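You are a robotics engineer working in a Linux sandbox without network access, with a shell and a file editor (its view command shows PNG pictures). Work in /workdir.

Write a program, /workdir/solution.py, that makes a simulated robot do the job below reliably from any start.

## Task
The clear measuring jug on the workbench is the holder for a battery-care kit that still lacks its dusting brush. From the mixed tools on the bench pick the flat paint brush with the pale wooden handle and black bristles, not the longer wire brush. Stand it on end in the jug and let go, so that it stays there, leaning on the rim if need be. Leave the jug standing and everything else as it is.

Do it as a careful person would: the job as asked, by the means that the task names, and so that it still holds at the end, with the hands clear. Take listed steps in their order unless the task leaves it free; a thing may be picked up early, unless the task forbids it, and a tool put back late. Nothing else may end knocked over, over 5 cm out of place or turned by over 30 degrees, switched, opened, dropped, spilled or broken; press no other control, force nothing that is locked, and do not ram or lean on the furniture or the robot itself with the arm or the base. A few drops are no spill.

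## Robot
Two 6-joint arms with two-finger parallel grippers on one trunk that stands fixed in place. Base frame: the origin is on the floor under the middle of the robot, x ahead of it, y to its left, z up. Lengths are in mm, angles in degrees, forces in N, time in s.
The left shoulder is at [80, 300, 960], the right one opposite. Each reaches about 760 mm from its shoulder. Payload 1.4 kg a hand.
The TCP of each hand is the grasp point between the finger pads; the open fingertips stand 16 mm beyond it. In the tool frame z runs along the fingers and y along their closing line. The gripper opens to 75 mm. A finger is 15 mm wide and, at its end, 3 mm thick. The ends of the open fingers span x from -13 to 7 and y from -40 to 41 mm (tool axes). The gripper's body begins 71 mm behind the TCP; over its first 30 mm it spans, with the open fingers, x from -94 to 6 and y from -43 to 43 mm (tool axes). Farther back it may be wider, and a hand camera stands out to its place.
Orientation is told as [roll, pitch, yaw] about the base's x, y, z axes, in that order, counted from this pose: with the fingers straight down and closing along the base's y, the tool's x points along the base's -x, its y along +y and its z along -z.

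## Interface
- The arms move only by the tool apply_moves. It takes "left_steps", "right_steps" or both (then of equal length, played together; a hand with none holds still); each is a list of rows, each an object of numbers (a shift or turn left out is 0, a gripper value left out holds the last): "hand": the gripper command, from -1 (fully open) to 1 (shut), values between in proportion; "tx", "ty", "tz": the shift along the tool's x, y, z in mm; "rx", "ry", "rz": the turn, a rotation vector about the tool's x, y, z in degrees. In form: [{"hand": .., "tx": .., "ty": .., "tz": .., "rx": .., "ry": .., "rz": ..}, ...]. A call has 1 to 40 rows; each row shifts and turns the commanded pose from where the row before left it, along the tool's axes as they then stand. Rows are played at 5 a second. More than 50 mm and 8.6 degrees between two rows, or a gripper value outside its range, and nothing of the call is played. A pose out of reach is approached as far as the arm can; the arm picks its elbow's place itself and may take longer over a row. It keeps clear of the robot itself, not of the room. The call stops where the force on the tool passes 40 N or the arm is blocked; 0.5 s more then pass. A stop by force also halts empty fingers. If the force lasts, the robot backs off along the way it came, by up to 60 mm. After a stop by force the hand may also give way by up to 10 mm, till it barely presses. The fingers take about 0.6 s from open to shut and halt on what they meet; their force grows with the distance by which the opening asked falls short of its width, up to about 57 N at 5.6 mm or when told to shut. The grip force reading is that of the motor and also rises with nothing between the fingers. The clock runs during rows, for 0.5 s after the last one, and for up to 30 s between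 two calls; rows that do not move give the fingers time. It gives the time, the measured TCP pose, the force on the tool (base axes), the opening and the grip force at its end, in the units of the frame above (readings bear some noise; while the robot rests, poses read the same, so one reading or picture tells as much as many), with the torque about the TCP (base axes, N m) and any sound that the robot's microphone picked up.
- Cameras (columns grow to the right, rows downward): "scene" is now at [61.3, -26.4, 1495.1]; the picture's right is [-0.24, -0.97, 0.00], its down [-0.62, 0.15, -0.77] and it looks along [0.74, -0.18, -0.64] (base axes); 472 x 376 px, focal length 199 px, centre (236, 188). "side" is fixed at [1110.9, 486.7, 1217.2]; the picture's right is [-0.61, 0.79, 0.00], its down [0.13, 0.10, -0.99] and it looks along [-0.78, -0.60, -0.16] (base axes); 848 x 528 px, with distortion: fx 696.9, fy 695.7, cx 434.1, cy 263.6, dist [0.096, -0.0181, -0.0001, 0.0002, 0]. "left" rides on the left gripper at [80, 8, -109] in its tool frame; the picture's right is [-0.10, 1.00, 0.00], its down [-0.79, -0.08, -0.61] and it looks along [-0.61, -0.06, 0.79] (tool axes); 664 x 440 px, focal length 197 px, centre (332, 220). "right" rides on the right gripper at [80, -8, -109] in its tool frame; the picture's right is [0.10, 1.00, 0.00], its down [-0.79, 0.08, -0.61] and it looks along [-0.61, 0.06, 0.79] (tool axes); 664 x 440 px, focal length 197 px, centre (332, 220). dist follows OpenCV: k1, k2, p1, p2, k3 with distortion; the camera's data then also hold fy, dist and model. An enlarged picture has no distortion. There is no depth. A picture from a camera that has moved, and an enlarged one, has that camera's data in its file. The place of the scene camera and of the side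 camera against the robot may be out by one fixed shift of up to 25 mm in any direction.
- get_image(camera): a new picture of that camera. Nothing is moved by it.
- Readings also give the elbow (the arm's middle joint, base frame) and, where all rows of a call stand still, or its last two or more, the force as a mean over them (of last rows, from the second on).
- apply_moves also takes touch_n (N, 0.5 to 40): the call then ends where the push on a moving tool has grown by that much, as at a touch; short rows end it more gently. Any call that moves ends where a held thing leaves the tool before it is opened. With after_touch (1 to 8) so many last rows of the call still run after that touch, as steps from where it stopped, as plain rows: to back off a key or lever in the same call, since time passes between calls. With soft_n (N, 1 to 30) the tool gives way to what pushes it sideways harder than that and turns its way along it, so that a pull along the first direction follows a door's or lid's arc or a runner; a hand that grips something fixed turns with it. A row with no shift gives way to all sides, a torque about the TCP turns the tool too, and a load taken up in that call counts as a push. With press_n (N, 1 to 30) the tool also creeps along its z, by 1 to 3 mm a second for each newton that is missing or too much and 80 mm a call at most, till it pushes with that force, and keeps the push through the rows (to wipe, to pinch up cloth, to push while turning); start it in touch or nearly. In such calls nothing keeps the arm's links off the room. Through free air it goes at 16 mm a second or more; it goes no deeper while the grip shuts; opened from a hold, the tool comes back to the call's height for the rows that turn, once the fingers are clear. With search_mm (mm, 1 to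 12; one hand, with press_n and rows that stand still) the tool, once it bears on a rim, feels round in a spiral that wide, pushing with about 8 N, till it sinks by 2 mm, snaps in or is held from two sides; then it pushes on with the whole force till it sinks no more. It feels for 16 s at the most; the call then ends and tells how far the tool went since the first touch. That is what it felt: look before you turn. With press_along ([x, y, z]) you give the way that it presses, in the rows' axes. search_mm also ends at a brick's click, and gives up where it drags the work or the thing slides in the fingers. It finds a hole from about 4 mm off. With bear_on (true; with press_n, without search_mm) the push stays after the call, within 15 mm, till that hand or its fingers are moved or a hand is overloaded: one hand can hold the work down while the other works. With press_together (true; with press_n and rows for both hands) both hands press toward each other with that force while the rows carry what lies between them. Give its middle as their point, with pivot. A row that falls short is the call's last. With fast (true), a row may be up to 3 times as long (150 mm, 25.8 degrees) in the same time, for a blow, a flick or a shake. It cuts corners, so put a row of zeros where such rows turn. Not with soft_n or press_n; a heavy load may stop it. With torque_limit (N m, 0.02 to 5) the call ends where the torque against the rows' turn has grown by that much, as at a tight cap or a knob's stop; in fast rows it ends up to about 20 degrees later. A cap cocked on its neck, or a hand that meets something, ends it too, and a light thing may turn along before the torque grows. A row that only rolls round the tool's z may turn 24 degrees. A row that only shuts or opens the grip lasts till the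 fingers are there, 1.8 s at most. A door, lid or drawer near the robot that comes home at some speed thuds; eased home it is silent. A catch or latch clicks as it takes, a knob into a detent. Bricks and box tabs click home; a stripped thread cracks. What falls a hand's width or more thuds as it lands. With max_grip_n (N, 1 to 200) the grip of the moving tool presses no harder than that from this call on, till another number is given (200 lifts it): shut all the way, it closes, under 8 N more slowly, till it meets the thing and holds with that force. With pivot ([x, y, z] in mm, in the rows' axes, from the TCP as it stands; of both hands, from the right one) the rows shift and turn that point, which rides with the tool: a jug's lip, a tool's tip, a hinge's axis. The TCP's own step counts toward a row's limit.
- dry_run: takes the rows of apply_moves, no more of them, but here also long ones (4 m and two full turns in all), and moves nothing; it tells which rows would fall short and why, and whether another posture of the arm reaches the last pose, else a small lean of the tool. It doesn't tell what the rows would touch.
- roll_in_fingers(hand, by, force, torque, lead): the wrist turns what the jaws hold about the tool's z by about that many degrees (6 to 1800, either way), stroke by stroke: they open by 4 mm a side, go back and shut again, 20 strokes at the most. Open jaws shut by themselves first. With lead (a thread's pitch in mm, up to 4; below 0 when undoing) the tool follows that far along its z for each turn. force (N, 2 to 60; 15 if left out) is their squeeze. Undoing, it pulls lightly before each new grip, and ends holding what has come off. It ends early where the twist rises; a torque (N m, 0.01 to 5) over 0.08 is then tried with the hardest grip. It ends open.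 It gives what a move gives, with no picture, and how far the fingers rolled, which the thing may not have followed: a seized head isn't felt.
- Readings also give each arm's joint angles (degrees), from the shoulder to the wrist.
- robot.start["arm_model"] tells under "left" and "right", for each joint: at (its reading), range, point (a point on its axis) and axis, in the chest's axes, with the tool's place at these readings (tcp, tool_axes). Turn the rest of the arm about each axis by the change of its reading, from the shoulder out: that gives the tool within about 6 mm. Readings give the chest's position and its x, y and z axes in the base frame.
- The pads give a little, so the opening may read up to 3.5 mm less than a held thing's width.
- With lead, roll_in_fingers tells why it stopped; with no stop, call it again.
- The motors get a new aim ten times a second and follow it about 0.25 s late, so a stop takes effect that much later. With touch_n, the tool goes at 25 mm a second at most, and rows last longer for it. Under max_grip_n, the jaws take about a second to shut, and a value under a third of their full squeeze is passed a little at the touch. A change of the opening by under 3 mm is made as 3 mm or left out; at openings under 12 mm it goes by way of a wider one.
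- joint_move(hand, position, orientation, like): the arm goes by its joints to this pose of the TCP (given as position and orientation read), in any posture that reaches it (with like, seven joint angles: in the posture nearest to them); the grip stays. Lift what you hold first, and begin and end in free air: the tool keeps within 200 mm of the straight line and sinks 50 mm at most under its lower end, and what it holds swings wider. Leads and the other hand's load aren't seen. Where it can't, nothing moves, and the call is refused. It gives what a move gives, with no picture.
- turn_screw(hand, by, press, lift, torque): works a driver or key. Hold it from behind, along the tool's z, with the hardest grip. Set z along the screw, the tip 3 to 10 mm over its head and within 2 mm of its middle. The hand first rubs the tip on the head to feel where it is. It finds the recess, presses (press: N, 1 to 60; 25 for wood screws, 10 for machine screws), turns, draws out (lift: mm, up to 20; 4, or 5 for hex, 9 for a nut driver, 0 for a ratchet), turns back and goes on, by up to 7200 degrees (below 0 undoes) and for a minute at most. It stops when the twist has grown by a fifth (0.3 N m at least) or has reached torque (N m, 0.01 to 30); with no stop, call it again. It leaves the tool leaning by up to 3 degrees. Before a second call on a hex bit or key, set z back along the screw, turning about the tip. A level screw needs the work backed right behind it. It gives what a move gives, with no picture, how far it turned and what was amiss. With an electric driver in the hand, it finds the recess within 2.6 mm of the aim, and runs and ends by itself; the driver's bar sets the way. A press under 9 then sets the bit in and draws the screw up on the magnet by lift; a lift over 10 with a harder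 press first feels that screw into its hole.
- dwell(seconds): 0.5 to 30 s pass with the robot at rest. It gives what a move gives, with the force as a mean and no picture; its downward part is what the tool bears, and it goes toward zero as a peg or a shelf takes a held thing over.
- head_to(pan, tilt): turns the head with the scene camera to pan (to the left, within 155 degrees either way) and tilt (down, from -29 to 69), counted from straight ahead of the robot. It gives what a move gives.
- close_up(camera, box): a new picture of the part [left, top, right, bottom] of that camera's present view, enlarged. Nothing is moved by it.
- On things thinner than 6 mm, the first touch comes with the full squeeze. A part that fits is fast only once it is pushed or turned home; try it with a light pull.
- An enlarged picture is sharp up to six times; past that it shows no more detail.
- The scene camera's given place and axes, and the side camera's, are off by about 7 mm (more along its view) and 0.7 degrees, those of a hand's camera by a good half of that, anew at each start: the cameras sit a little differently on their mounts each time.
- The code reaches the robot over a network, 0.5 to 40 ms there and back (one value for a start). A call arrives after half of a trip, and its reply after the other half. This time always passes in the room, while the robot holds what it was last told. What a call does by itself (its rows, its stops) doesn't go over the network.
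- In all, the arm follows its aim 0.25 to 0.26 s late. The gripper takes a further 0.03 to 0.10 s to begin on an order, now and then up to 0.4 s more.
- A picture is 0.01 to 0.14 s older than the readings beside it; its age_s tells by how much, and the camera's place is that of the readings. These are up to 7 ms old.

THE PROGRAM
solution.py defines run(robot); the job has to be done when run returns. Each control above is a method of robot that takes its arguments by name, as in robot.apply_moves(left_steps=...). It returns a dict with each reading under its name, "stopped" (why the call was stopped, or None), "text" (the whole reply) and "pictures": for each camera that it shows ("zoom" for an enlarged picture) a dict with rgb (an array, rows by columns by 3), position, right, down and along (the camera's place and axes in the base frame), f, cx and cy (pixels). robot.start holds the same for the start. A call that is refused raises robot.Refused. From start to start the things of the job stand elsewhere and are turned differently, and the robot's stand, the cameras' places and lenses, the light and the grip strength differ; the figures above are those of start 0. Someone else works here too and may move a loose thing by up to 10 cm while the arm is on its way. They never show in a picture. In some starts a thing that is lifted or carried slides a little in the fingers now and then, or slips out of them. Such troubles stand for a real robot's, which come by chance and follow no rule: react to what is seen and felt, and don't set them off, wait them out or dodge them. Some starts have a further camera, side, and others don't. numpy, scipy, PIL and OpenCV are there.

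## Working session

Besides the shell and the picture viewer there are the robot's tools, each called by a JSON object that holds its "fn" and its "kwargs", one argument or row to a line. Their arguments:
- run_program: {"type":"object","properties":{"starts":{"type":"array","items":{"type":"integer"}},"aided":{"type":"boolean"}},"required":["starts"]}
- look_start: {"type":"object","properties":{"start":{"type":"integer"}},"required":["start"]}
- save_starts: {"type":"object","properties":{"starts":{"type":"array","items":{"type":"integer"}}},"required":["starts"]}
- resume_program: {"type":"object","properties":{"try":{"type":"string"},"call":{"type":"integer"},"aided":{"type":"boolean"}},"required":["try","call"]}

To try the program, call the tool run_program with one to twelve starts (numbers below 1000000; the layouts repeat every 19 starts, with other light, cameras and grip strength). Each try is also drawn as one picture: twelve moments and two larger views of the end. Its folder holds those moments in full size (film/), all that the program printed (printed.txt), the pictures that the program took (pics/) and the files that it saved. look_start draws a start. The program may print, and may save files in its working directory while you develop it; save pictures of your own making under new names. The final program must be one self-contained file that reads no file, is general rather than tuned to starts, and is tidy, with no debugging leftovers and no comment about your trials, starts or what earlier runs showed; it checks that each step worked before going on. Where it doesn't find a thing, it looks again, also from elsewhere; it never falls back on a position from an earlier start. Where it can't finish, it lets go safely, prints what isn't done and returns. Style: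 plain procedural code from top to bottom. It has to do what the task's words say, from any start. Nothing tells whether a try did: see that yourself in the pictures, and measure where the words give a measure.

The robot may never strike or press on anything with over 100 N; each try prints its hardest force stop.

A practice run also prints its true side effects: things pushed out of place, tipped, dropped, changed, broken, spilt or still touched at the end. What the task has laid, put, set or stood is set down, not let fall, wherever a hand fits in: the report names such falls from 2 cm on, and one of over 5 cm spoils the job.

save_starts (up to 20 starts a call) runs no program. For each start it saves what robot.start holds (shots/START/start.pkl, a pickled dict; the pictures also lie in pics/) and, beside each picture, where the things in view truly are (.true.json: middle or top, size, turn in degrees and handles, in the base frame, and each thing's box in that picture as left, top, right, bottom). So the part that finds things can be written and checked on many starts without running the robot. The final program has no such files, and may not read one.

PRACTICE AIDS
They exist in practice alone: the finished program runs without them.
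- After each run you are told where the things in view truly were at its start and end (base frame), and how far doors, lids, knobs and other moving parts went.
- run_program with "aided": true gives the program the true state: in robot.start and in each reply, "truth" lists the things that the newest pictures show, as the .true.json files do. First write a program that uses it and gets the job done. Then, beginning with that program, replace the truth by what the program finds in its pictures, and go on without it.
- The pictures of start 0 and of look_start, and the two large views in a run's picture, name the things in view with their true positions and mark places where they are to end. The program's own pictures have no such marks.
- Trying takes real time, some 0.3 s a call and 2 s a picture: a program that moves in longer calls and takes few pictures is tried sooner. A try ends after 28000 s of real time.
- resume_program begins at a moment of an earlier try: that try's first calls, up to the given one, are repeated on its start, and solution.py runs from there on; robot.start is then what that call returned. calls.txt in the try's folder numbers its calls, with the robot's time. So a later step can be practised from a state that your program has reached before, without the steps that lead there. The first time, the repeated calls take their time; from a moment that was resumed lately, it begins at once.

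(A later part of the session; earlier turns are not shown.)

{"fn": "run_program", "kwargs": {
  "starts": [4,13],
  "aided": true
}}

```text
start 4: the program ran to its end; ended at 86 s after 68 calls; force stops 0; side effects: none; picture: runs/019_start4/film.png
truly, at the start (base frame, mm): paint brush middle [577.0, -230.0, 828.0], turned 82.0 degrees; measuring jug middle [580.0, 85.0, 892.0], turned -90.0 degrees; cross screwdriver middle [470.0, 170.0, 835.0], turned -90.0 degrees; insulating tape middle [610.0, 250.0, 829.0], turned -90.0 degrees; insulating tape middle [580.0, 100.0, 833.0], turned -90.0 degrees; wing nut of the left red link clamp middle [698.0, 270.0, 827.0], turned to 0.0 degrees (shut 0.0, open 180.0); right bench drawer middle [641.0, -387.0, 701.0], slid to 0.0 (shut 0.0, open 360.0); right red link clamp middle [715.0, -261.0, 827.0], turned 90.0 degrees; left red link clamp middle [715.0, 241.0, 827.0], turned -90.0 degrees; middle bench drawer middle [641.0, 180.0, 701.0], slid to 0.0 (shut 0.0, open 360.0); wing nut of the black inverter clamp middle [723.0, -349.0, 827.0], turned to 0.0 degrees (shut 0.0, open 180.0); wing nut of the right red link clamp middle [732.0, -291.0, 828.0], turned to -0.0 degrees (shut 0.0, open 180.0); black inverter clamp middle [740.0, -379.0, 827.0], turned -90.0 degrees; wing nut of the left black link clamp middle [768.0, 270.0, 827.0], turned to 0.0 degrees (shut 0.0, open 180.0); right black link clamp middle [785.0, -261.0, 827.0], turned 90.0 degrees; multimeter dial middle [785.0, 365.0, 861.0], turned to 0.0 degrees (shut -50.0, open 50.0)
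truly, at the end (base frame, mm): paint brush middle [583.0, -283.0, 828.0], turned 77.0 degrees; measuring jug middle [580.0, 85.0, 892.0], turned -90.0 degrees; cross screwdriver middle [470.0, 170.0, 835.0], turned -90.0 degrees; insulating tape middle [580.0, 100.0, 833.0], turned -90.0 degrees; insulating tape middle [610.0, 250.0, 829.0], turned -90.0 degrees; wing nut of the black inverter clamp middle [723.0, -349.0, 827.0], turned to 0.0 degrees (shut 0.0, open 180.0); black inverter clamp middle [740.0, -379.0, 827.0], turned -90.0 degrees; right bench drawer middle [641.0, -387.0, 701.0], slid to 0.0 (shut 0.0, open 360.0); wing nut of the left red link clamp middle [698.0, 270.0, 827.0], turned to 0.0 degrees (shut 0.0, open 180.0); right red link clamp middle [715.0, -261.0, 827.0], turned 90.0 degrees; wing nut of the right red link clamp middle [732.0, -291.0, 828.0], turned to 0.0 degrees (shut 0.0, open 180.0); left red link clamp middle [715.0, 241.0, 827.0], turned -90.0 degrees
truly, parts that move: wing nut of the left red link clamp turns from 0 (shut) to 180 (open) degrees: 0 at the start, 0 to 0 on the way, 0 at the end; right bench drawer slides from 0 (shut) to 360 (open) mm: 0 at the start, 0 to 0 on the way, 0 at the end; middle bench drawer slides from 0 (shut) to 360 (open) mm: 0 at the start, 0 to 0 on the way, 0 at the end; wing nut of the black inverter clamp turns from 0 (shut) to 180 (open) degrees: 0 at the start, 0 to 0 on the way, 0 at the end; wing nut of the right red link clamp turns from 0 (shut) to 180 (open) degrees: -0 at the start, -0 to -0 on the way, 0 at the end; wing nut of the left black link clamp turns from 0 (shut) to 180 (open) degrees: 0 at the start, 0 to 0 on the way, 0 at the end; multimeter dial turns from -50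 (shut) to 50 (open) degrees: 0 at the start, 0 to 0 on the way, 0 at the end; wing nut of the right black link clamp turns from 0 (shut) to 180 (open) degrees: -0 at the start, -0 to -0 on the way, -0 at the end
  9 slide [ 573. -244.] -97 s 80 lean 40 ease 60
 17 from_hand 0.74 d[-17   1  13   6   0  -1]
 20 from_hand 0.73 d[ 0 -2 -2  0  0 -1]
 29 lower [ 4.  0. 19.]
 42 slide [ 656. -235.] -108 s 80 lean 40 ease 25
 51 from_hand 0.75 d[ 0  2 14  5  1  0]
 54 from_hand 0.74 d[ 3 -3 -1  1  0  0]
 62 lower [ 3.  1. 18.]
would pick [ 586. -281.] -103 18.769744300671647

start 13: the program ran to its end; ended at 114 s after 98 calls; force stops 0; side effects: none; picture: runs/019_start13/film.png
truly, at the start (base frame, mm): paint brush middle [572.0, -137.0, 828.0], turned -82.0 degrees; measuring jug middle [580.0, 85.0, 892.0], turned -90.0 degrees; cross screwdriver middle [470.0, 170.0, 835.0], turned -90.0 degrees; insulating tape middle [610.0, 250.0, 829.0], turned -90.0 degrees; insulating tape middle [580.0, 100.0, 833.0], turned -90.0 degrees; wing nut of the left red link clamp middle [698.0, 270.0, 827.0], turned to 0.0 degrees (shut 0.0, open 180.0); right bench drawer middle [641.0, -387.0, 701.0], slid to 0.0 (shut 0.0, open 360.0); right red link clamp middle [715.0, -261.0, 827.0], turned 90.0 degrees; left red link clamp middle [715.0, 241.0, 827.0], turned -90.0 degrees; middle bench drawer middle [641.0, 180.0, 701.0], slid to 0.0 (shut 0.0, open 360.0); wing nut of the black inverter clamp middle [723.0, -349.0, 827.0], turned to 0.0 degrees (shut 0.0, open 180.0); wing nut of the right red link clamp middle [732.0, -291.0, 828.0], turned to -0.0 degrees (shut 0.0, open 180.0); black inverter clamp middle [740.0, -379.0, 827.0], turned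 -90.0 degrees; right black link clamp middle [785.0, -261.0, 827.0], turned 90.0 degrees; multimeter dial middle [785.0, 365.0, 861.0], turned to 0.0 degrees (shut -50.0, open 50.0); left black link clamp middle [785.0, 241.0, 827.0], turned -90.0 degrees
truly, at the end (base frame, mm): paint brush middle [546.0, -242.0, 828.0], turned -84.0 degrees; measuring jug middle [580.0, 85.0, 892.0], turned -90.0 degrees; cross screwdriver middle [470.0, 170.0, 835.0], turned -90.0 degrees; insulating tape middle [610.0, 250.0, 829.0], turned -90.0 degrees; wing nut of the black inverter clamp middle [723.0, -349.0, 827.0], turned to 0.0 degrees (shut 0.0, open 180.0); black inverter clamp middle [740.0, -379.0, 827.0], turned -90.0 degrees; right bench drawer middle [641.0, -387.0, 701.0], slid to 0.0 (shut 0.0, open 360.0); wing nut of the left red link clamp middle [698.0, 270.0, 827.0], turned to 0.0 degrees (shut 0.0, open 180.0); right red link clamp middle [715.0, -261.0, 827.0], turned 90.0 degrees; wing nut of the right red link clamp middle [732.0, -291.0, 828.0], turned to -0.0 degrees (shut 0.0, open 180.0); left red link clamp middle [715.0, 241.0, 827.0], turned -90.0 degrees; multimeter dial middle [785.0, 365.0, 861.0], turned to 0.0 degrees (shut -50.0, open 50.0); insulating tape middle [580.0, 100.0, 833.0], turned -90.0 degrees
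truly, parts that move: wing nut of the left red link clamp turns from 0 (shut) to 180 (open) degrees: 0 at the start, 0 to 0 on the way, 0 at the end; right bench drawer slides from 0 (shut) to 360 (open) mm: 0 at the start, 0 to 0 on the way, 0 at the end; middle bench drawer slides from 0 (shut) to 360 (open) mm: 0 at the start, 0 to 0 on the way, 0 at the end; wing nut of the black inverter clamp turns from 0 (shut) to 180 (open) degrees: 0 at the start, 0 to 0 on the way, 0 at the end; wing nut of the right red link clamp turns from 0 (shut) to 180 (open) degrees: -0 at the start, -0 to -0 on the way, -0 at the end; multimeter dial turns from -50 (shut) to 50 (open) degrees: 0 at the start, 0 to 0 on the way, 0 at the end; wing nut of the right black link clamp turns from 0 (shut) to 180 (open) degrees: -0 at the start, -0 to -0 on the way, -0 at the end
  9 slide [ 561. -138.] 98 s 80 lean 40 ease 42
 18 from_hand 0.74 d[  4 -19   9  -5  -3   0]
 21 from_hand 0.75 d[-2  4 -2  0  0  0]
 29 lower [ 6.  2. 25.]
 42 slide [ 652. -128.] 102 s 80 lean 40 ease 24
 51 from_hand 0.74 d[-2 -5 10 -7 -3  0]
 54 from_hand 0.70 d[-2  6 -1  0  1  0]
 62 lower [ 3.  1. 26.]
 76 slide [ 597. -192.] 97 s 80 lean 25 ease 21
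 84 from_hand 0.75 d[-2  1  5 -5 -3 -1]
 88 from_hand 0.75 d[-1  7 -2 -1  0  0]
 90 from_hand 0.74 d[-1  0  2 -1  0  0]
 99 lower [ 1. -0. 23.]
would pick [ 558. -239.] 96 15.411021205077262
```

```bash
cd /workdir; cat dev/build.sh; wc -l dev/p*.py; cat dev/p1_geometry.py dev/p2_motion.py
```

```text
#!/bin/bash
cd /workdir
( cat dev/p1_geometry.py; echo; cat dev/p2_motion.py; echo; echo; cat dev/p3_vision.py; echo; echo; cat dev/p4_job.py; [ "$1" = final ] || cat dev/p9_log.py ) | python -c "
import sys,re; sys.stdout.write(re.sub(r'\n{4,}','\n\n\n',sys.stdin.read()))" > solution.py
python -m py_compile solution.py
  155 dev/p1_geometry.py
  124 dev/p2_motion.py
  340 dev/p3_vision.py
  258 dev/p4_job.py
   56 dev/p9_log.py
  933 total
"""Stand the paint brush, bristles down, in the measuring jug.

The right hand does the work; the left hand only lends its camera for a second view of the jug.
Poses are 4x4 matrices in the base frame, lengths are in mm and angles in degrees.
Brush frame: origin at the middle of the bristle tips (the foot), x toward the handle, z through the flat side.
Jug frame: origin under the middle of its floor, z up, x toward its handle.
"""
import itertools

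import cv2
import numpy as np
from scipy.spatial.transform import Rotation

X, Y, Z = np.eye(3)
FINGERS_DOWN = np.diag([-1.0, 1.0, -1.0])
SHOULDERS = {"left": np.array([60.0, 300.0, 960.0]), "right": np.array([60.0, -300.0, 960.0])}
UPPER_ARM, FOREARM, WRIST_LINK = 264.0, 252.2, 73.6
WRIST_TO_TCP = np.array([42.3, 0.0, 167.1])
HAND_POINTS = np.array([(0, y, z) for y, z in ((-41, 16), (41, 16), (-57, -25), (57, -25))]
                       + [(x, y, z) for x, z in ((7, -71), (-45, -71), (-94, -71), (-43, -170)) for y in (-65, 0, 65)]
                       + [(x, y, z) for x, z in ((100, -109), (85, -88)) for y in (-28, 12)])
FINGERTIP = np.array([5.0, 0.0, 16.0])

BENCH, BENCH_FRONT_FACE = 820.0, 21.0
MAP_X, MAP_Y, MAP_STEP = (300.0, 900.0), (-690.0, 480.0), 3.0
BRUSH_LENGTH, BRISTLE_END, FERRULE_END, HANGING_HOLE = 220.0, 58.0, 95.0, 208.5
BRUSH_STATIONS = [0, 58, 95, 105, 116, 130, 140, 160, 183, 198, 210, 217]
BRUSH_HALF_WIDTH = [25.5, 24.5, 24, 21.5, 16.5, 11.5, 10.5, 12.2, 15.2, 15, 12, 7]
BRUSH_HALF_DEPTH = [6, 7.5, 8, 7.3, 7, 6.7, 6.7, 6.8, 7, 7, 6.5, 5]
BRUSH_LYING = BENCH + 8.5
FERRULE_GRIP, NECK, HANDLE_GRIP = 78.0, 140.0, 176.0
JUG_HEIGHT, JUG_BASE_RADIUS, JUG_RIM_RADIUS = 145.0, 49.0, 59.5
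JUG_HANDLE = np.linspace([96, 0, 118], [94, 0, 42], 14)
TAPE_TOP = 23.0

LEAN, FOOT_OFFSET = 15.0, -8.0
EMPTY_GRIP = 12.0
HANDY_SPOT = np.array([540.0, -280.0, BENCH])
JUG_MATCH, BRUSH_MATCH, HAND_MATCH, NEAR_MATCH, STANDING_MATCH = 0.45, 0.6, 0.55, 0.47, 0.65

now = {}
aim = {}
seen = {"jug": None, "overview": None, "free": None, "scene": np.eye(4), "left": np.eye(4), "right": np.eye(4)}


# ---------------------------------------------------------------- geometry

def turn(axis, degrees):
    return Rotation.from_rotvec(np.radians(degrees) * np.asarray(axis)).as_matrix()


def pose(axes, origin):
    matrix = np.eye(4)
    matrix[:3, :3], matrix[:3, 3] = axes, origin
    return matrix


def shifted(matrix, shift):
    return pose(matrix[:3, :3], matrix[:3, 3] + shift)


def placed(matrix, points):
    """Points given in the frame of one pose, or of each in a stack of poses, in the base frame."""
    return np.asarray(points) @ np.swapaxes(matrix[..., :3, :3], -1, -2) + matrix[..., None, :3, 3]


def distance(first, second):
    return np.linalg.norm(first[:3, 3] - second[:3, 3])


def angle(first, second):
    return np.degrees(Rotation.from_matrix(first[:3, :3].T @ second[:3, :3]).magnitude())


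def between(first, second, share):
    swivel = Rotation.from_matrix(first[:3, :3].T @ second[:3, :3]).as_rotvec()
    return pose(first[:3, :3] @ Rotation.from_rotvec(swivel * share).as_matrix(),
                first[:3, 3] + (second[:3, 3] - first[:3, 3]) * share)


def bearing(vector):
    return np.degrees(np.arctan2(vector[1], vector[0]))


def joints_for(tool, hand):
    """Base yaw, upper arm pitch, elbow bend, wrist pitch, yaw and roll. Out of reach the elbow is straight."""
    wrist = tool[:3, 3] - tool[:3, :3] @ WRIST_TO_TCP - SHOULDERS[hand]
    yaw = np.arctan2(wrist[1], wrist[0])
    x, _, z = tool[:3, :3].T @ turn(Z, np.degrees(yaw))
    slope = np.arctan2(z[2], z[0])
    out = np.hypot(wrist[0], wrist[1]) - 20 - WRIST_LINK * np.cos(slope)
    up = wrist[2] - WRIST_LINK * np.sin(slope)
    cosine = np.clip((out ** 2 + up ** 2 - UPPER_ARM ** 2 - FOREARM ** 2) / (2 * UPPER_ARM * FOREARM), -1, 1)
    bend = np.arccos(cosine)
    pitch = np.arctan2(up, out) + np.arctan2(FOREARM * np.sin(bend), UPPER_ARM + FOREARM * cosine)
    unrolled = np.array([np.sin(slope), 0, -np.cos(slope)])
    roll = np.arctan2(x @ np.cross(z, unrolled), x @ unrolled)
    return np.degrees([yaw, pitch, bend, pitch - bend - slope, np.arcsin(np.clip(z[1], -1, 1)), roll])


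def tool_for(joints, hand):
    _, pitch, bend, wrist_pitch, wrist_yaw, roll = np.radians(joints)
    slopes = np.array([pitch, pitch - bend, pitch - bend - wrist_pitch])
    links = np.array([UPPER_ARM, FOREARM, WRIST_LINK])
    wrist = np.array([20 + links @ np.cos(slopes), 0, links @ np.sin(slopes)])
    z = np.array([np.cos(slopes[2]) * np.cos(wrist_yaw), np.sin(wrist_yaw), np.sin(slopes[2]) * np.cos(wrist_yaw)])
    unrolled = np.array([np.sin(slopes[2]), 0, -np.cos(slopes[2])])
    x = unrolled * np.cos(roll) + np.cross(z, unrolled) * np.sin(roll)
    axes, base = np.column_stack([x, np.cross(z, x), z]), turn(Z, joints[0])
    return pose(base @ axes, base @ (wrist + axes @ WRIST_TO_TCP) + SHOULDERS[hand])


def joint_slack(joints):
    """How many degrees the tightest joint has to spare; below zero the pose can't be reached."""
    return min(joints[2] - 12, 150 - joints[2], joints[3] + 74, 102 - joints[3], 88 - abs(joints[4]), 118 - abs(joints[5]))


def slack(tool, hand="right"):
    return joint_slack(joints_for(tool, hand))


def room(points):
    """The least distance of the points from the jug with its spout and handle."""
    x, y, z = placed(np.linalg.inv(seen["jug"]), points).T
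    beside = np.minimum(np.hypot(x, y) - 70, np.hypot(x - 85, y) - 18)
    return np.maximum(beside, z - JUG_HEIGHT).min()


def hand_room(tool):
    return room(placed(tool, HAND_POINTS))


def foot_offset(height, lean, radius):
    """How far beyond the jug's middle the foot of a leaning brush lies, if it passes the rim at this radius."""
    return (JUG_HEIGHT - height) * np.tan(np.radians(lean)) - radius


def station_of(grip):
    """Where along the brush the finger pads lie, for a tool pose given in the brush frame."""
    return placed(grip, [7 * Z])[0, 0]


def levelled(brush, station):
    """The brush lying exactly level, with this station of it kept in place."""
    level = turn(Z, bearing(brush[:3, 0]))
    return pose(level, placed(brush, [station * X])[0] - level @ X * station)


def brush_points(brush, border=0.0):
    """A grid of points over the brush's outline, widened by a border."""
    along = np.linspace(-border, BRUSH_LENGTH + border, 16)
    half = np.interp(along, BRUSH_STATIONS, BRUSH_HALF_WIDTH) + border
    return placed(brush, [(x, share * y, 0) for x, y in zip(along, half) for share in (-1, -0.5, 0, 0.5, 1)])


# ---------------------------------------------------------------- moving

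def tool_now(hand="right"):
    axes = Rotation.from_euler("xyz", now[hand + "_orientation"], degrees=True).as_matrix()
    return pose(axes @ FINGERS_DOWN, now[hand + "_position"])


def play(robot, path, hand="right"):
    """Lead the commanded pose through the poses of the path. False if the robot stopped on the way."""
    rows = []
    for before, after in zip([aim[hand]] + path, path):
        step = np.linalg.inv(before) @ after
        numbers = [*step[:3, 3], *Rotation.from_matrix(step[:3, :3]).as_rotvec(degrees=True)]
        rows.append(dict(zip(("tx", "ty", "tz", "rx", "ry", "rz"), map(float, numbers))))
    for first in range(0, len(rows), 40):
        try:
            now.update(robot.apply_moves(**{hand + "_steps": rows[first:first + 40]}))
        except robot.Refused as refusal:
            print(f"A move of the {hand} hand was refused:", refusal)
            return False
        aim[hand] = path[first:first + 40][-1]
        if now["stopped"] or "out of reach" in now["text"] or distance(aim[hand], tool_now(hand)) > 50:
            print(f"The {hand} hand stopped short:", now["stopped"] or "it can't get there")
            aim[hand] = tool_now(hand)
            return False
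    return True


def eased(pose_at, stride, start):
    """Poses along a curve from its share 0 to 1, starting and ending gently, at most a stride apart."""
    for count in itertools.count(1):
        path = [pose_at(share) for share in (1 - np.cos(np.linspace(0, np.pi, count + 1)[1:])) / 2]
        if all(distance(a, b) <= stride and angle(a, b) <= stride / 5 for a, b in zip([start] + path, path)):
            return path


def go_straight(robot, goal, hand="right", stride=25):
    start = aim[hand]
    return play(robot, eased(lambda share: between(start, goal, share), stride, start), hand)


def swing(robot, goal, hand="right", held=None):
    """Go to the goal with all joints turning smoothly, on a curve that keeps hand and brush off the bench and the jug."""
    first, last = joints_for(aim[hand], hand), joints_for(goal, hand)
    load = HAND_POINTS if held is None else np.vstack([HAND_POINTS, brush_points(held)])

    def joints_at(share, bow):
        return first + (last - first) * share + bow * np.sin(np.pi * share)

    def clearance(joints):
        points = placed(tool_for(joints, hand), load)
        return min(points[:, 2].min() - BENCH, np.inf if seen["jug"] is None else room(points))

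    def shortfall(bow):
        joints = [joints_at(share, bow) for share in shares]
        return max(0, *(wanted - [clearance(row) for row in joints]), *(2 * (spare - joint_slack(row)) for row in joints))

    shares = np.linspace(0, 1, 16)[1:-1]
    wanted = np.minimum(65, np.minimum(clearance(first) + 100 * shares, clearance(last) + 100 * (1 - shares)))
    spare = min(joint_slack(first), joint_slack(last), 5)
    random, bow = np.random.default_rng(0), np.zeros(6)
    least = shortfall(bow)
    for _ in range(400 if least > 0 else 0):
        other = bow + random.normal(0, 5, 6)
        cost = shortfall(other) + 0.1 * np.linalg.norm(other)
        if cost < least:
            bow, least = other, cost
    start = tool_for(first, hand)
    if distance(aim[hand], start) > 1 and not go_straight(robot, start, hand):
        return False
    return play(robot, eased(lambda share: tool_for(joints_at(share, bow), hand), 35 if held is None else 25, start), hand)


def settle(robot, goal, tolerance=2.5):
    """Go to the goal, then take out what the soft joints leave undone."""
    if not go_straight(robot, goal, stride=18):
        return False
    for _ in range(4):
        miss = goal[:3, 3] - tool_now()[:3, 3]
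        if np.linalg.norm(miss) < tolerance:
            break
        further = shifted(aim["right"], 0.8 * miss)
        if slack(further) < 0:
            break
        if not go_straight(robot, further):
            return False
    return True


def lower(robot, goal):
    """Sink in short steps, steering toward the goal, until its height is reached or the hand bears on something."""
    heights, pushes = [tool_now()[2, 3]], []
    while heights[-1] > goal[2, 3] + 1.5 and now["right_opening"] > EMPTY_GRIP:
        step = np.clip(0.4 * (goal[:3, 3] - tool_now()[:3, 3]), -2, 2)
        step[2] = -4
        if not play(robot, [shifted(aim["right"], step)]):
            break
        heights.append(tool_now()[2, 3])
        pushes.append(now["right_force"][2])
        if len(heights) > 3 and heights[-3] - heights[-1] < 2.5:
            touching = heights[0] - heights[-3] > 4 and pushes[-1] > np.median(pushes[:-2]) + 1.2
            if touching or len(heights) > 8 and heights[-6] - heights[-1] < 4:
                break


def set_fingers(robot, opening):
    """Open the right hand to this width; 0 shuts it firmly. Returns the width reached."""
    now.update(robot.apply_moves(right_steps=[{"hand": 1 - opening / 37.5}]))
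    return now["right_opening"]


def park(robot, hand):
    """Raise the hand and take it aside, out of the head camera's view of the bench."""
    side = np.sign(SHOULDERS[hand][1])
    parked = pose(turn(Z, 25 * side) @ turn(Y, -25) @ FINGERS_DOWN, [390, 455 * side, 1020])
    if distance(aim[hand], parked) < 5:
        return
    raised = [shifted(aim[hand], Z * rise) for rise in (90, 60, 30) if aim[hand][2, 3] + rise < 1010]
    raised = [goal for goal in raised if slack(goal, hand) > 0]
    if raised:
        go_straight(robot, raised[0], hand)
    swing(robot, parked, hand)
```

```bash
cd /workdir; cat dev/p3_vision.py
```

```text
# ---------------------------------------------------------------- seeing

def project(picture, points):
    """Column, row and distance of base frame points in a picture."""
    local = (points - picture["position"]) @ np.array([picture["right"], picture["down"], picture["along"]]).T
    depth = np.maximum(local[..., 2], 1)
    return (local[..., 0] / depth * picture["f"] + picture["cx"],
            local[..., 1] / depth * picture["f"] + picture["cy"], depth)


def with_tones(picture, hand=None):
    """Add brightness, warmth and greenness, each counted from the bench's wood, and where the view is open."""
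    red, green, blue = cv2.split(np.log(cv2.GaussianBlur(np.float32(picture["rgb"]), (0, 0), 0.8) + 10))
    tones = cv2.merge([(red + green + blue) / 3, red - blue, 2 * green - red - blue])
    wood = (red - blue > 0.3) & (abs(tones[..., 2]) < 0.3) & (tones[..., 0] > 3.8)
    tones -= np.median(tones[wood] if wood.any() else tones.reshape(-1, 3), axis=0)
    in_view = np.ones(red.shape, np.float32)
    if hand:
        gap = now[hand + "_opening"] / 2
        finger = np.array([(x, gap + y, z) for x, y, z in ((7, -1, 19), (7, 5, 19), (10, -1, -71), (10, 38, -62))])
        body = np.array([(x, y, z) for x in (10, -94) for y in (-68, 68) for z in (-62, -105)])
        for part in (finger, finger * [1, -1, 1], body):
            corners = np.int32(np.column_stack(project(picture, placed(tool_now(hand), part))[:2]))
            cv2.fillConvexPoly(in_view, cv2.convexHull(corners), 0)
    return dict(picture, tones=np.dstack([tones, in_view]))


def corrected(picture, correction):
    """The same picture, with its camera moved by the correction."""
    axes = {name: correction[:3, :3] @ picture[name] for name in ("right", "down", "along")}
    return dict(picture, position=placed(correction, [picture["position"]])[0], **axes)


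def look(robot, camera, centre=None, half_width=None):
    """A new picture; with a centre, enlarged to show so many mm to either side of that point."""
    picture = corrected(robot.get_image(camera=camera)["pictures"][camera], seen[camera])
    if centre is not None:
        column, row, depth = project(picture, centre)
        size = np.array(picture["rgb"].shape[1::-1])
        half = size * np.clip(half_width * picture["f"] / depth / size[0], 0.05, 0.5)
        middle = np.clip([column, row], half, size - half)
        box = [int(side) for side in (*(middle - half), *(middle + half))]
        picture = corrected(robot.close_up(camera=camera, box=box)["pictures"]["zoom"], seen[camera])
    return with_tones(picture, None if camera == "scene" else camera)


def sample(picture, points):
    """Brightness, warmth, greenness and openness at rows of base frame points."""
    columns, rows, _ = project(picture, points)
    return np.moveaxis(cv2.remap(picture["tones"], np.float32(columns), np.float32(rows), cv2.INTER_LINEAR), -1, 0)


def blackness(tones):
    return np.clip((-tones[0] - 0.45) / 0.55, 0, 1)


def woodiness(tones):
    return np.clip((tones[1] + 0.4) / 0.2, 0, 1) * np.clip((0.4 - abs(tones[2])) / 0.2, 0, 1) * (1 - blackness(tones))


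def plasticness(tones):
    return np.clip((-tones[1] - 0.25) / 0.15, 0, 1) * np.clip((tones[0] + 0.6) / 0.3, 0, 1)


def contrast(first, second):
    return np.tanh(np.sqrt(((first[:3] - second[:3]) ** 2).sum(0)) / 0.3)


def brush_probes():
    """Pairs of spots to either side of the brush's edges, as station, share of the half width and mm beyond it."""
    gaps = itertools.cycle((1.0, 2.5, 5.0))
    stations = np.r_[np.linspace(6, 55, 18), np.linspace(61, 92, 9), np.linspace(98, 214, 36)]
    pairs = [((s, side, -side * gap), (s, side, side * gap)) for s, gap in zip(stations, gaps) for side in (-1, 1)]
    for s, inward, count in ((1, 1, 15), (BRISTLE_END, -1, 15), (FERRULE_END, 1, 15), (BRUSH_LENGTH, -0.7, 6)):
        pairs += [((s + inward * gap, share, 0), (s - inward * gap, share, 0))
                  for share, gap in zip(np.linspace(-0.8, 0.8, count), gaps)]
    return np.array(pairs).transpose(2, 1, 0)


BRUSH_PROBES, LIP_PROBES = brush_probes(), 40
ROUND_HOLE = np.array([turn(Z, way) @ X for way in range(0, 360, 45)])
PROBE_STATIONS = np.r_[BRUSH_PROBES[0, 0], [HANGING_HOLE] * len(ROUND_HOLE)]


def brush_spots(picture, brushes):
    """Where the inner and the outer probes lie on the side of each brush that faces the camera."""
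    eye = placed(np.linalg.inv(brushes), [picture["position"]])
    middle = BRUSH_PROBES[0].mean(0)
    averted = (middle < 2) & (eye[..., 0] < 0) | (middle >= BRUSH_LENGTH) & (eye[..., 0] > BRUSH_LENGTH)
    width, depth = (np.interp(middle, BRUSH_STATIONS, half) for half in (BRUSH_HALF_WIDTH, BRUSH_HALF_DEPTH))
    share, rounding = BRUSH_PROBES[1, 0], 0.7 * depth
    toward = np.arctan2(eye[..., 2], eye[..., 1] - share * width * np.sin(np.arctan2(eye[..., 2], eye[..., 1])))
    cos, sin = np.cos(toward), np.sin(toward)
    across = share * ((width - rounding) * abs(sin) + (depth - rounding) * abs(cos) + rounding)
    nearer = np.minimum((width - across * sin * np.sign(cos)) / (abs(cos) + 1e-6),
                        (depth + across * cos * np.sign(sin)) / (abs(sin) + 1e-6))
    spots = []
    for station, beyond, radius in zip(BRUSH_PROBES[0], BRUSH_PROBES[2], (6.5, 1.5)):
        y, z = (across + beyond) * sin + nearer * cos, nearer * sin - (across + beyond) * cos
        edges = np.stack([station + 0 * y, np.where(averted, -y, y), np.where(averted, -z, z)], axis=-1)
        hole = HANGING_HOLE * X + radius * ROUND_HOLE + 6.5 * np.sign(eye) * Z
        spots.append(placed(brushes, np.concatenate([edges, hole], axis=1)))
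    return spots


def brush_evidence(picture, brushes):
    """For each pose and pair of probes: how well the picture shows that edge (0 to 1), and whether it is in view."""
    inner, outer = (sample(picture, spots) for spots in brush_spots(picture, brushes))
    bristles = blackness(inner) * (0.25 + 0.75 * np.tanh(np.maximum(outer[0] - inner[0], 0) / 0.5))
    ferrule = contrast(inner, outer) * (1 - 0.7 * blackness(inner))
    handle = woodiness(inner) * (0.15 + 0.85 * contrast(inner, outer))
    evidence = np.where(PROBE_STATIONS < BRISTLE_END, bristles, np.where(PROBE_STATIONS < FERRULE_END, ferrule, handle))
    return evidence, inner[3] * outer[3]


def brush_match(pictures, brushes, stations=(0, BRUSH_LENGTH)):
    """How well the pictures show the given stretch of the brush in each of the poses."""
    counted = (PROBE_STATIONS >= stations[0]) & (PROBE_STATIONS <= stations[1])
    scores = []
    for picture in pictures:
        evidence, in_view = brush_evidence(picture, brushes)
        weights = in_view * counted
        scores.append((evidence * weights).sum(-1) / (0.9 * weights.sum(-1) + 0.1 * counted.sum()))
    return np.mean(scores, axis=0)


def jug_spots(picture, jugs):
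    """Pairs of spots on and beside the jug's outline, its handle and the lip of its rim."""
    eye = placed(np.linalg.inv(jugs), [picture["position"]])
    slope = (JUG_RIM_RADIUS - JUG_BASE_RADIUS) / JUG_HEIGHT
    facing = np.arctan2(eye[..., 1], eye[..., 0])
    grazing = np.arccos(np.clip((JUG_BASE_RADIUS + slope * eye[..., 2]) / np.hypot(eye[..., 0], eye[..., 1]), -1, 1))
    heights, arc = np.linspace(5, 120, 15), np.linspace(-1, 1, 24)
    ways = facing + np.hstack([grazing + 0 * heights, -grazing + 0 * heights, grazing * arc, np.pi + (np.pi - grazing) * arc])
    z = np.r_[heights, heights, 0 * arc, JUG_HEIGHT + 0 * arc]
    ways = np.hstack([ways, np.linspace(0, 2 * np.pi, LIP_PROBES, endpoint=False) + 0 * facing])
    z = np.r_[z, [JUG_HEIGHT] * LIP_PROBES]
    spout = 11.5 * np.maximum(1 - np.arccos(-np.cos(ways)) / 0.75, 0) ** 1.7 * (z == JUG_HEIGHT)
    aside = np.cross(eye - JUG_HANDLE, Z)
    aside *= np.resize([1, -1], len(JUG_HANDLE))[:, None] / np.linalg.norm(aside, axis=-1, keepdims=True)
    spots = []
    for side, off_handle, off_lip in ((-1, 2, -1), (1, 9, -5)):
        gaps = np.r_[side * np.resize([1.0, 2.5, 6.0], len(z) - LIP_PROBES), [off_lip] * LIP_PROBES]
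        radius = JUG_BASE_RADIUS + slope * z + spout + gaps
        wall = np.stack([radius * np.cos(ways), radius * np.sin(ways), z + 0 * ways], axis=-1)
        spots.append(placed(jugs, np.concatenate([JUG_HANDLE + off_handle * aside, wall], axis=1)))
    return spots


def jug_match(picture, jugs):
    """How well the picture shows the jug in each of the poses: cool plastic inside its outline, and a bright lip."""
    inner, outer = (sample(picture, spots) for spots in jug_spots(picture, jugs))
    step = np.tanh(np.maximum(outer[1] - inner[1], 0) / 0.3)
    both_sides = step[:, :len(JUG_HANDLE)]
    both_sides[:] = np.minimum(both_sides, np.roll(both_sides, 1, axis=1))
    step[:, -LIP_PROBES:] = np.tanh(np.maximum(inner[0] - outer[0], 0) / 0.1)[:, -LIP_PROBES:]
    return (plasticness(inner) * (0.15 + 0.85 * step) * inner[3] * outer[3]).mean(-1)


def best_pose(match, guess, spread, pivot=(0, 0, 0)):
    """Search round the guess for the pose that matches best. Returns it with its score.

    The spread tells how far off the guess may be: three shifts and three turns about the pivot, in its own axes.
    """
    random = np.random.default_rng(0)
    mean, scatter = np.zeros(6), np.eye(6)
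    for count in [2000, 1000] + [300] * 20:
        draws = random.multivariate_normal(mean, scatter, count)
        changes = np.tile(np.eye(4), (count, 1, 1))
        changes[:, :3, :3] = Rotation.from_rotvec((draws * spread)[:, 3:], degrees=True).as_matrix()
        changes[:, :3, 3] = (draws * spread)[:, :3] + pivot - changes[:, :3, :3] @ pivot
        scores = match(guess @ changes)
        best = np.argsort(0.003 * (draws ** 2).sum(1) - scores)[:30]
        scatter = 0.3 * scatter + 0.7 * (draws[best] - mean).T @ (draws[best] - mean) / len(best)
        mean = draws[best].mean(0)
    return guess @ changes[best[0]], scores[best[0]]


def level_poses(spots, headings):
    """Level poses for every pair of a spot and a heading."""
    return np.array([pose(axes, spot) for axes in (turn(Z, heading) for heading in headings) for spot in spots])


def bench_grid(step, height=BENCH):
    x, y = np.meshgrid(np.arange(*MAP_X, step), np.arange(*MAP_Y, step), indexing="ij")
    return np.dstack([x, y, height + 0 * x])


def spot_jug(picture):
    """The best place for the jug anywhere on the bench, with its score."""
    jugs = level_poses(bench_grid(10).reshape(-1, 3), [0])
    for spread in (8, 3):
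        guess = jugs[np.argmax(jug_match(picture, jugs))]
        jug, score = best_pose(lambda poses: jug_match(picture, poses), guess, [spread, spread, 10, 0, 0, 4])
        jugs = level_poses([jug[:3, 3]], range(0, 360, 2))
    return jug, score


def spot_brush(picture):
    """The best place for a brush that lies on the bench, with its score. Black patches may be its bristles."""
    grid = bench_grid(3, BRUSH_LYING + 5)
    tones = sample(picture, grid)
    black = np.float32(blackness(tones) * tones[3])
    patches = cv2.blur(black, (13, 13)) - 0.7 * cv2.blur(black, (35, 35))
    found = []
    for _ in range(20):
        column, row = cv2.minMaxLoc(patches)[3]
        cv2.circle(patches, (column, row), 12, -1, -1)
        spots = [grid[row, column] + (x, y, -5) for x in (-7, 0, 7) for y in (-7, 0, 7)]
        brushes = level_poses(spots, range(0, 360, 8)) @ pose(np.eye(3), -BRISTLE_END / 2 * X)
        scores = brush_match([picture], brushes)
        found.append((brushes[np.argmax(scores)], scores.max()))
    fits = [best_pose(lambda poses: brush_match([picture], poses), guess, [8, 6, 0, 0, 0, 5], 60 * X)
            for guess, _ in sorted(found, key=lambda fit: -fit[1])[:3]]
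    return max(fits, key=lambda fit: fit[1])


def free_bench(picture, brush):
    """A map of how far each spot of the bench top is from its edge and from every thing but the brush."""
    tones = sample(picture, bench_grid(MAP_STEP))
    bare = np.uint8(woodiness(tones) * tones[3] > 0.5)
    cv2.fillConvexPoly(bare, cv2.convexHull(map_cells(brush_points(brush, 10))[:, ::-1].copy()), 1)
    patches = cv2.connectedComponents(cv2.morphologyEx(bare, cv2.MORPH_CLOSE, np.ones((4, 4), np.uint8)))[1]
    board = patches == np.bincount(patches[patches > 0]).argmax()
    top = board & (np.cumsum(board, axis=0) * MAP_STEP > BENCH_FRONT_FACE)
    return MAP_STEP * cv2.distanceTransform(np.uint8(np.pad(top[1:-1, 1:-1], 1)), cv2.DIST_L2, 5)


def map_cells(points):
    low, high = np.transpose([MAP_X, MAP_Y])
    return np.int32((np.clip(points[..., :2], low, high - 1) - low) / MAP_STEP)


def lying_brush(robot, camera, wide):
    """Find the likeliest brush in a wide picture and check it in an enlarged one. None if it isn't the brush."""
    brush, score = spot_brush(look(robot, camera, placed(spot_brush(wide)[0], [110 * X])[0], 170))
    return brush if score > BRUSH_MATCH else None


def survey(robot):
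    """Turn the head over the bench. Notes the jug and an overview; returns the brush, if it lies there."""
    for index, centre in enumerate(((570, -100), (600, -380), (600, 220), (730, -100))):
        centre = np.array([*centre, BENCH])
        now.update(robot.head_to(pan=bearing(centre) / 2, tilt=50))
        wide = look(robot, "scene", centre, 430)
        jug, score = spot_jug(look(robot, "scene", placed(spot_jug(wide)[0], [[10, 0, 70]])[0], 170))
        if score > JUG_MATCH:
            level = pose(np.eye(3), (BENCH - jug[2, 3]) * Z)
            seen["scene"], seen["jug"], wide = level @ seen["scene"], level @ jug, corrected(wide, level)
        if index == 0:
            seen["overview"] = wide
        brush = lying_brush(robot, "scene", wide)
        if brush is not None and seen["jug"] is not None:
            return brush
    return None


def search_with_hands(robot):
    """Look for the lying brush from above, with each hand's camera in turn."""
    for hand, side in (("right", -1), ("left", 1)):
        swing(robot, pose(turn(Z, -15 * side) @ turn(Y, -25) @ FINGERS_DOWN, [470, 280 * side, 1080]), hand)
        brush = lying_brush(robot, hand, look(robot, hand))
        park(robot, hand)
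        if brush is not None:
            return brush
    return None


def brush_from_hand(robot, guess, station, doubt):
    """Where near the guess the right hand's camera sees the lying brush, with the score of that.

    The doubt scales how far the guess's height and tilt may be off.
    """
    picture = look(robot, "right")
    spread = [16, 16, 10 * doubt, 3 * doubt, 3 * doubt, 4]
    return best_pose(lambda poses: brush_match([picture], poses), guess, spread, station * X)


def brush_in_hand(robot, held):
    """The brush's pose in the tool frame, as the right hand's camera sees it; unchanged if it isn't made out."""
    picture = look(robot, "right")
    brush, score = best_pose(lambda poses: brush_match([picture], poses), tool_now() @ held,
                             [8, 2, 2, 3, 8, 2], placed(np.linalg.inv(held), [7 * Z])[0])
    return np.linalg.inv(tool_now()) @ brush if score > HAND_MATCH else held


def look_at_jug(robot):
    """Pictures of the jug from the head and the left hand, made to agree on its place. None if it isn't seen."""
    for _ in range(2):
        head = look(robot, "scene", seen["jug"][:3, 3] + 125 * Z, 175)
        jug, score = best_pose(lambda poses: jug_match(head, poses), seen["jug"], [5, 5, 0, 0, 0, 3])
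        if score < JUG_MATCH:
            jug, score = spot_jug(head)
        moved, seen["jug"] = distance(jug, seen["jug"]), jug if score > JUG_MATCH else seen["jug"]
        if score > JUG_MATCH and moved < 20:
            break
    else:
        return None
    side = look(robot, "left", jug[:3, 3] + 150 * Z, 260)
    from_side, score = best_pose(lambda poses: jug_match(side, poses), jug, [16, 16, 16, 3, 3, 3], 100 * Z)
    if score < JUG_MATCH:
        return [head]
    seen["left"] = jug @ np.linalg.inv(from_side) @ seen["left"]
    return [head, corrected(side, jug @ np.linalg.inv(from_side))]


def watch_jug(robot):
    """Put the left hand where its camera sees the jug from the side."""
    axes = turn(Z, -34) @ turn(Y, -78) @ FINGERS_DOWN @ turn(Z, 75)
    swing(robot, pose(axes, seen["jug"][:3, 3] + [-147, 103, 320]), "left")


def brush_over_jug(robot, held, pivoting):
    """Measure the held brush against the jug. Returns its pose in the tool frame, or None."""
    pictures = look_at_jug(robot)
    if pictures is None:
        return None
    guess = tool_now() @ held
    stations = (max(0, JUG_HEIGHT - (guess[2, 3] - BENCH) - 35), station_of(np.linalg.inv(held)) - 25)
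    spread = [pivoting * 2.5] * 3 + [2, pivoting, 2]
    brush, score = best_pose(lambda poses: brush_match(pictures, poses, stations), guess, spread, 120 * X)
    return np.linalg.inv(tool_now()) @ brush if score > NEAR_MATCH else None


def brush_stands(robot):
    """Whether the jug is upright with the brush's handle standing out of it, leaning any way."""
    park(robot, "right")
    watch_jug(robot)
    pictures = look_at_jug(robot)
    if pictures is None:
        return False

    def match(poses):
        return brush_match(pictures, poses, (NECK, BRUSH_LENGTH))

    on_rim = [pose(turn(Y, -90 - lean) @ turn(X, roll), [foot_offset(height, lean, 51), 0, height])
              for height, lean in ((TAPE_TOP, 16), (TAPE_TOP, 23), (TAPE_TOP, 29), (5, 22), (5, 30))
              for roll in range(0, 180, 30)]
    brushes = (level_poses([seen["jug"][:3, 3]], range(0, 360, 4))[:, None] @ on_rim).reshape(-1, 4, 4)
    return best_pose(match, brushes[np.argmax(match(brushes))], [8, 5, 5, 15, 3, 3], 150 * X)[1] > STANDING_MATCH
```

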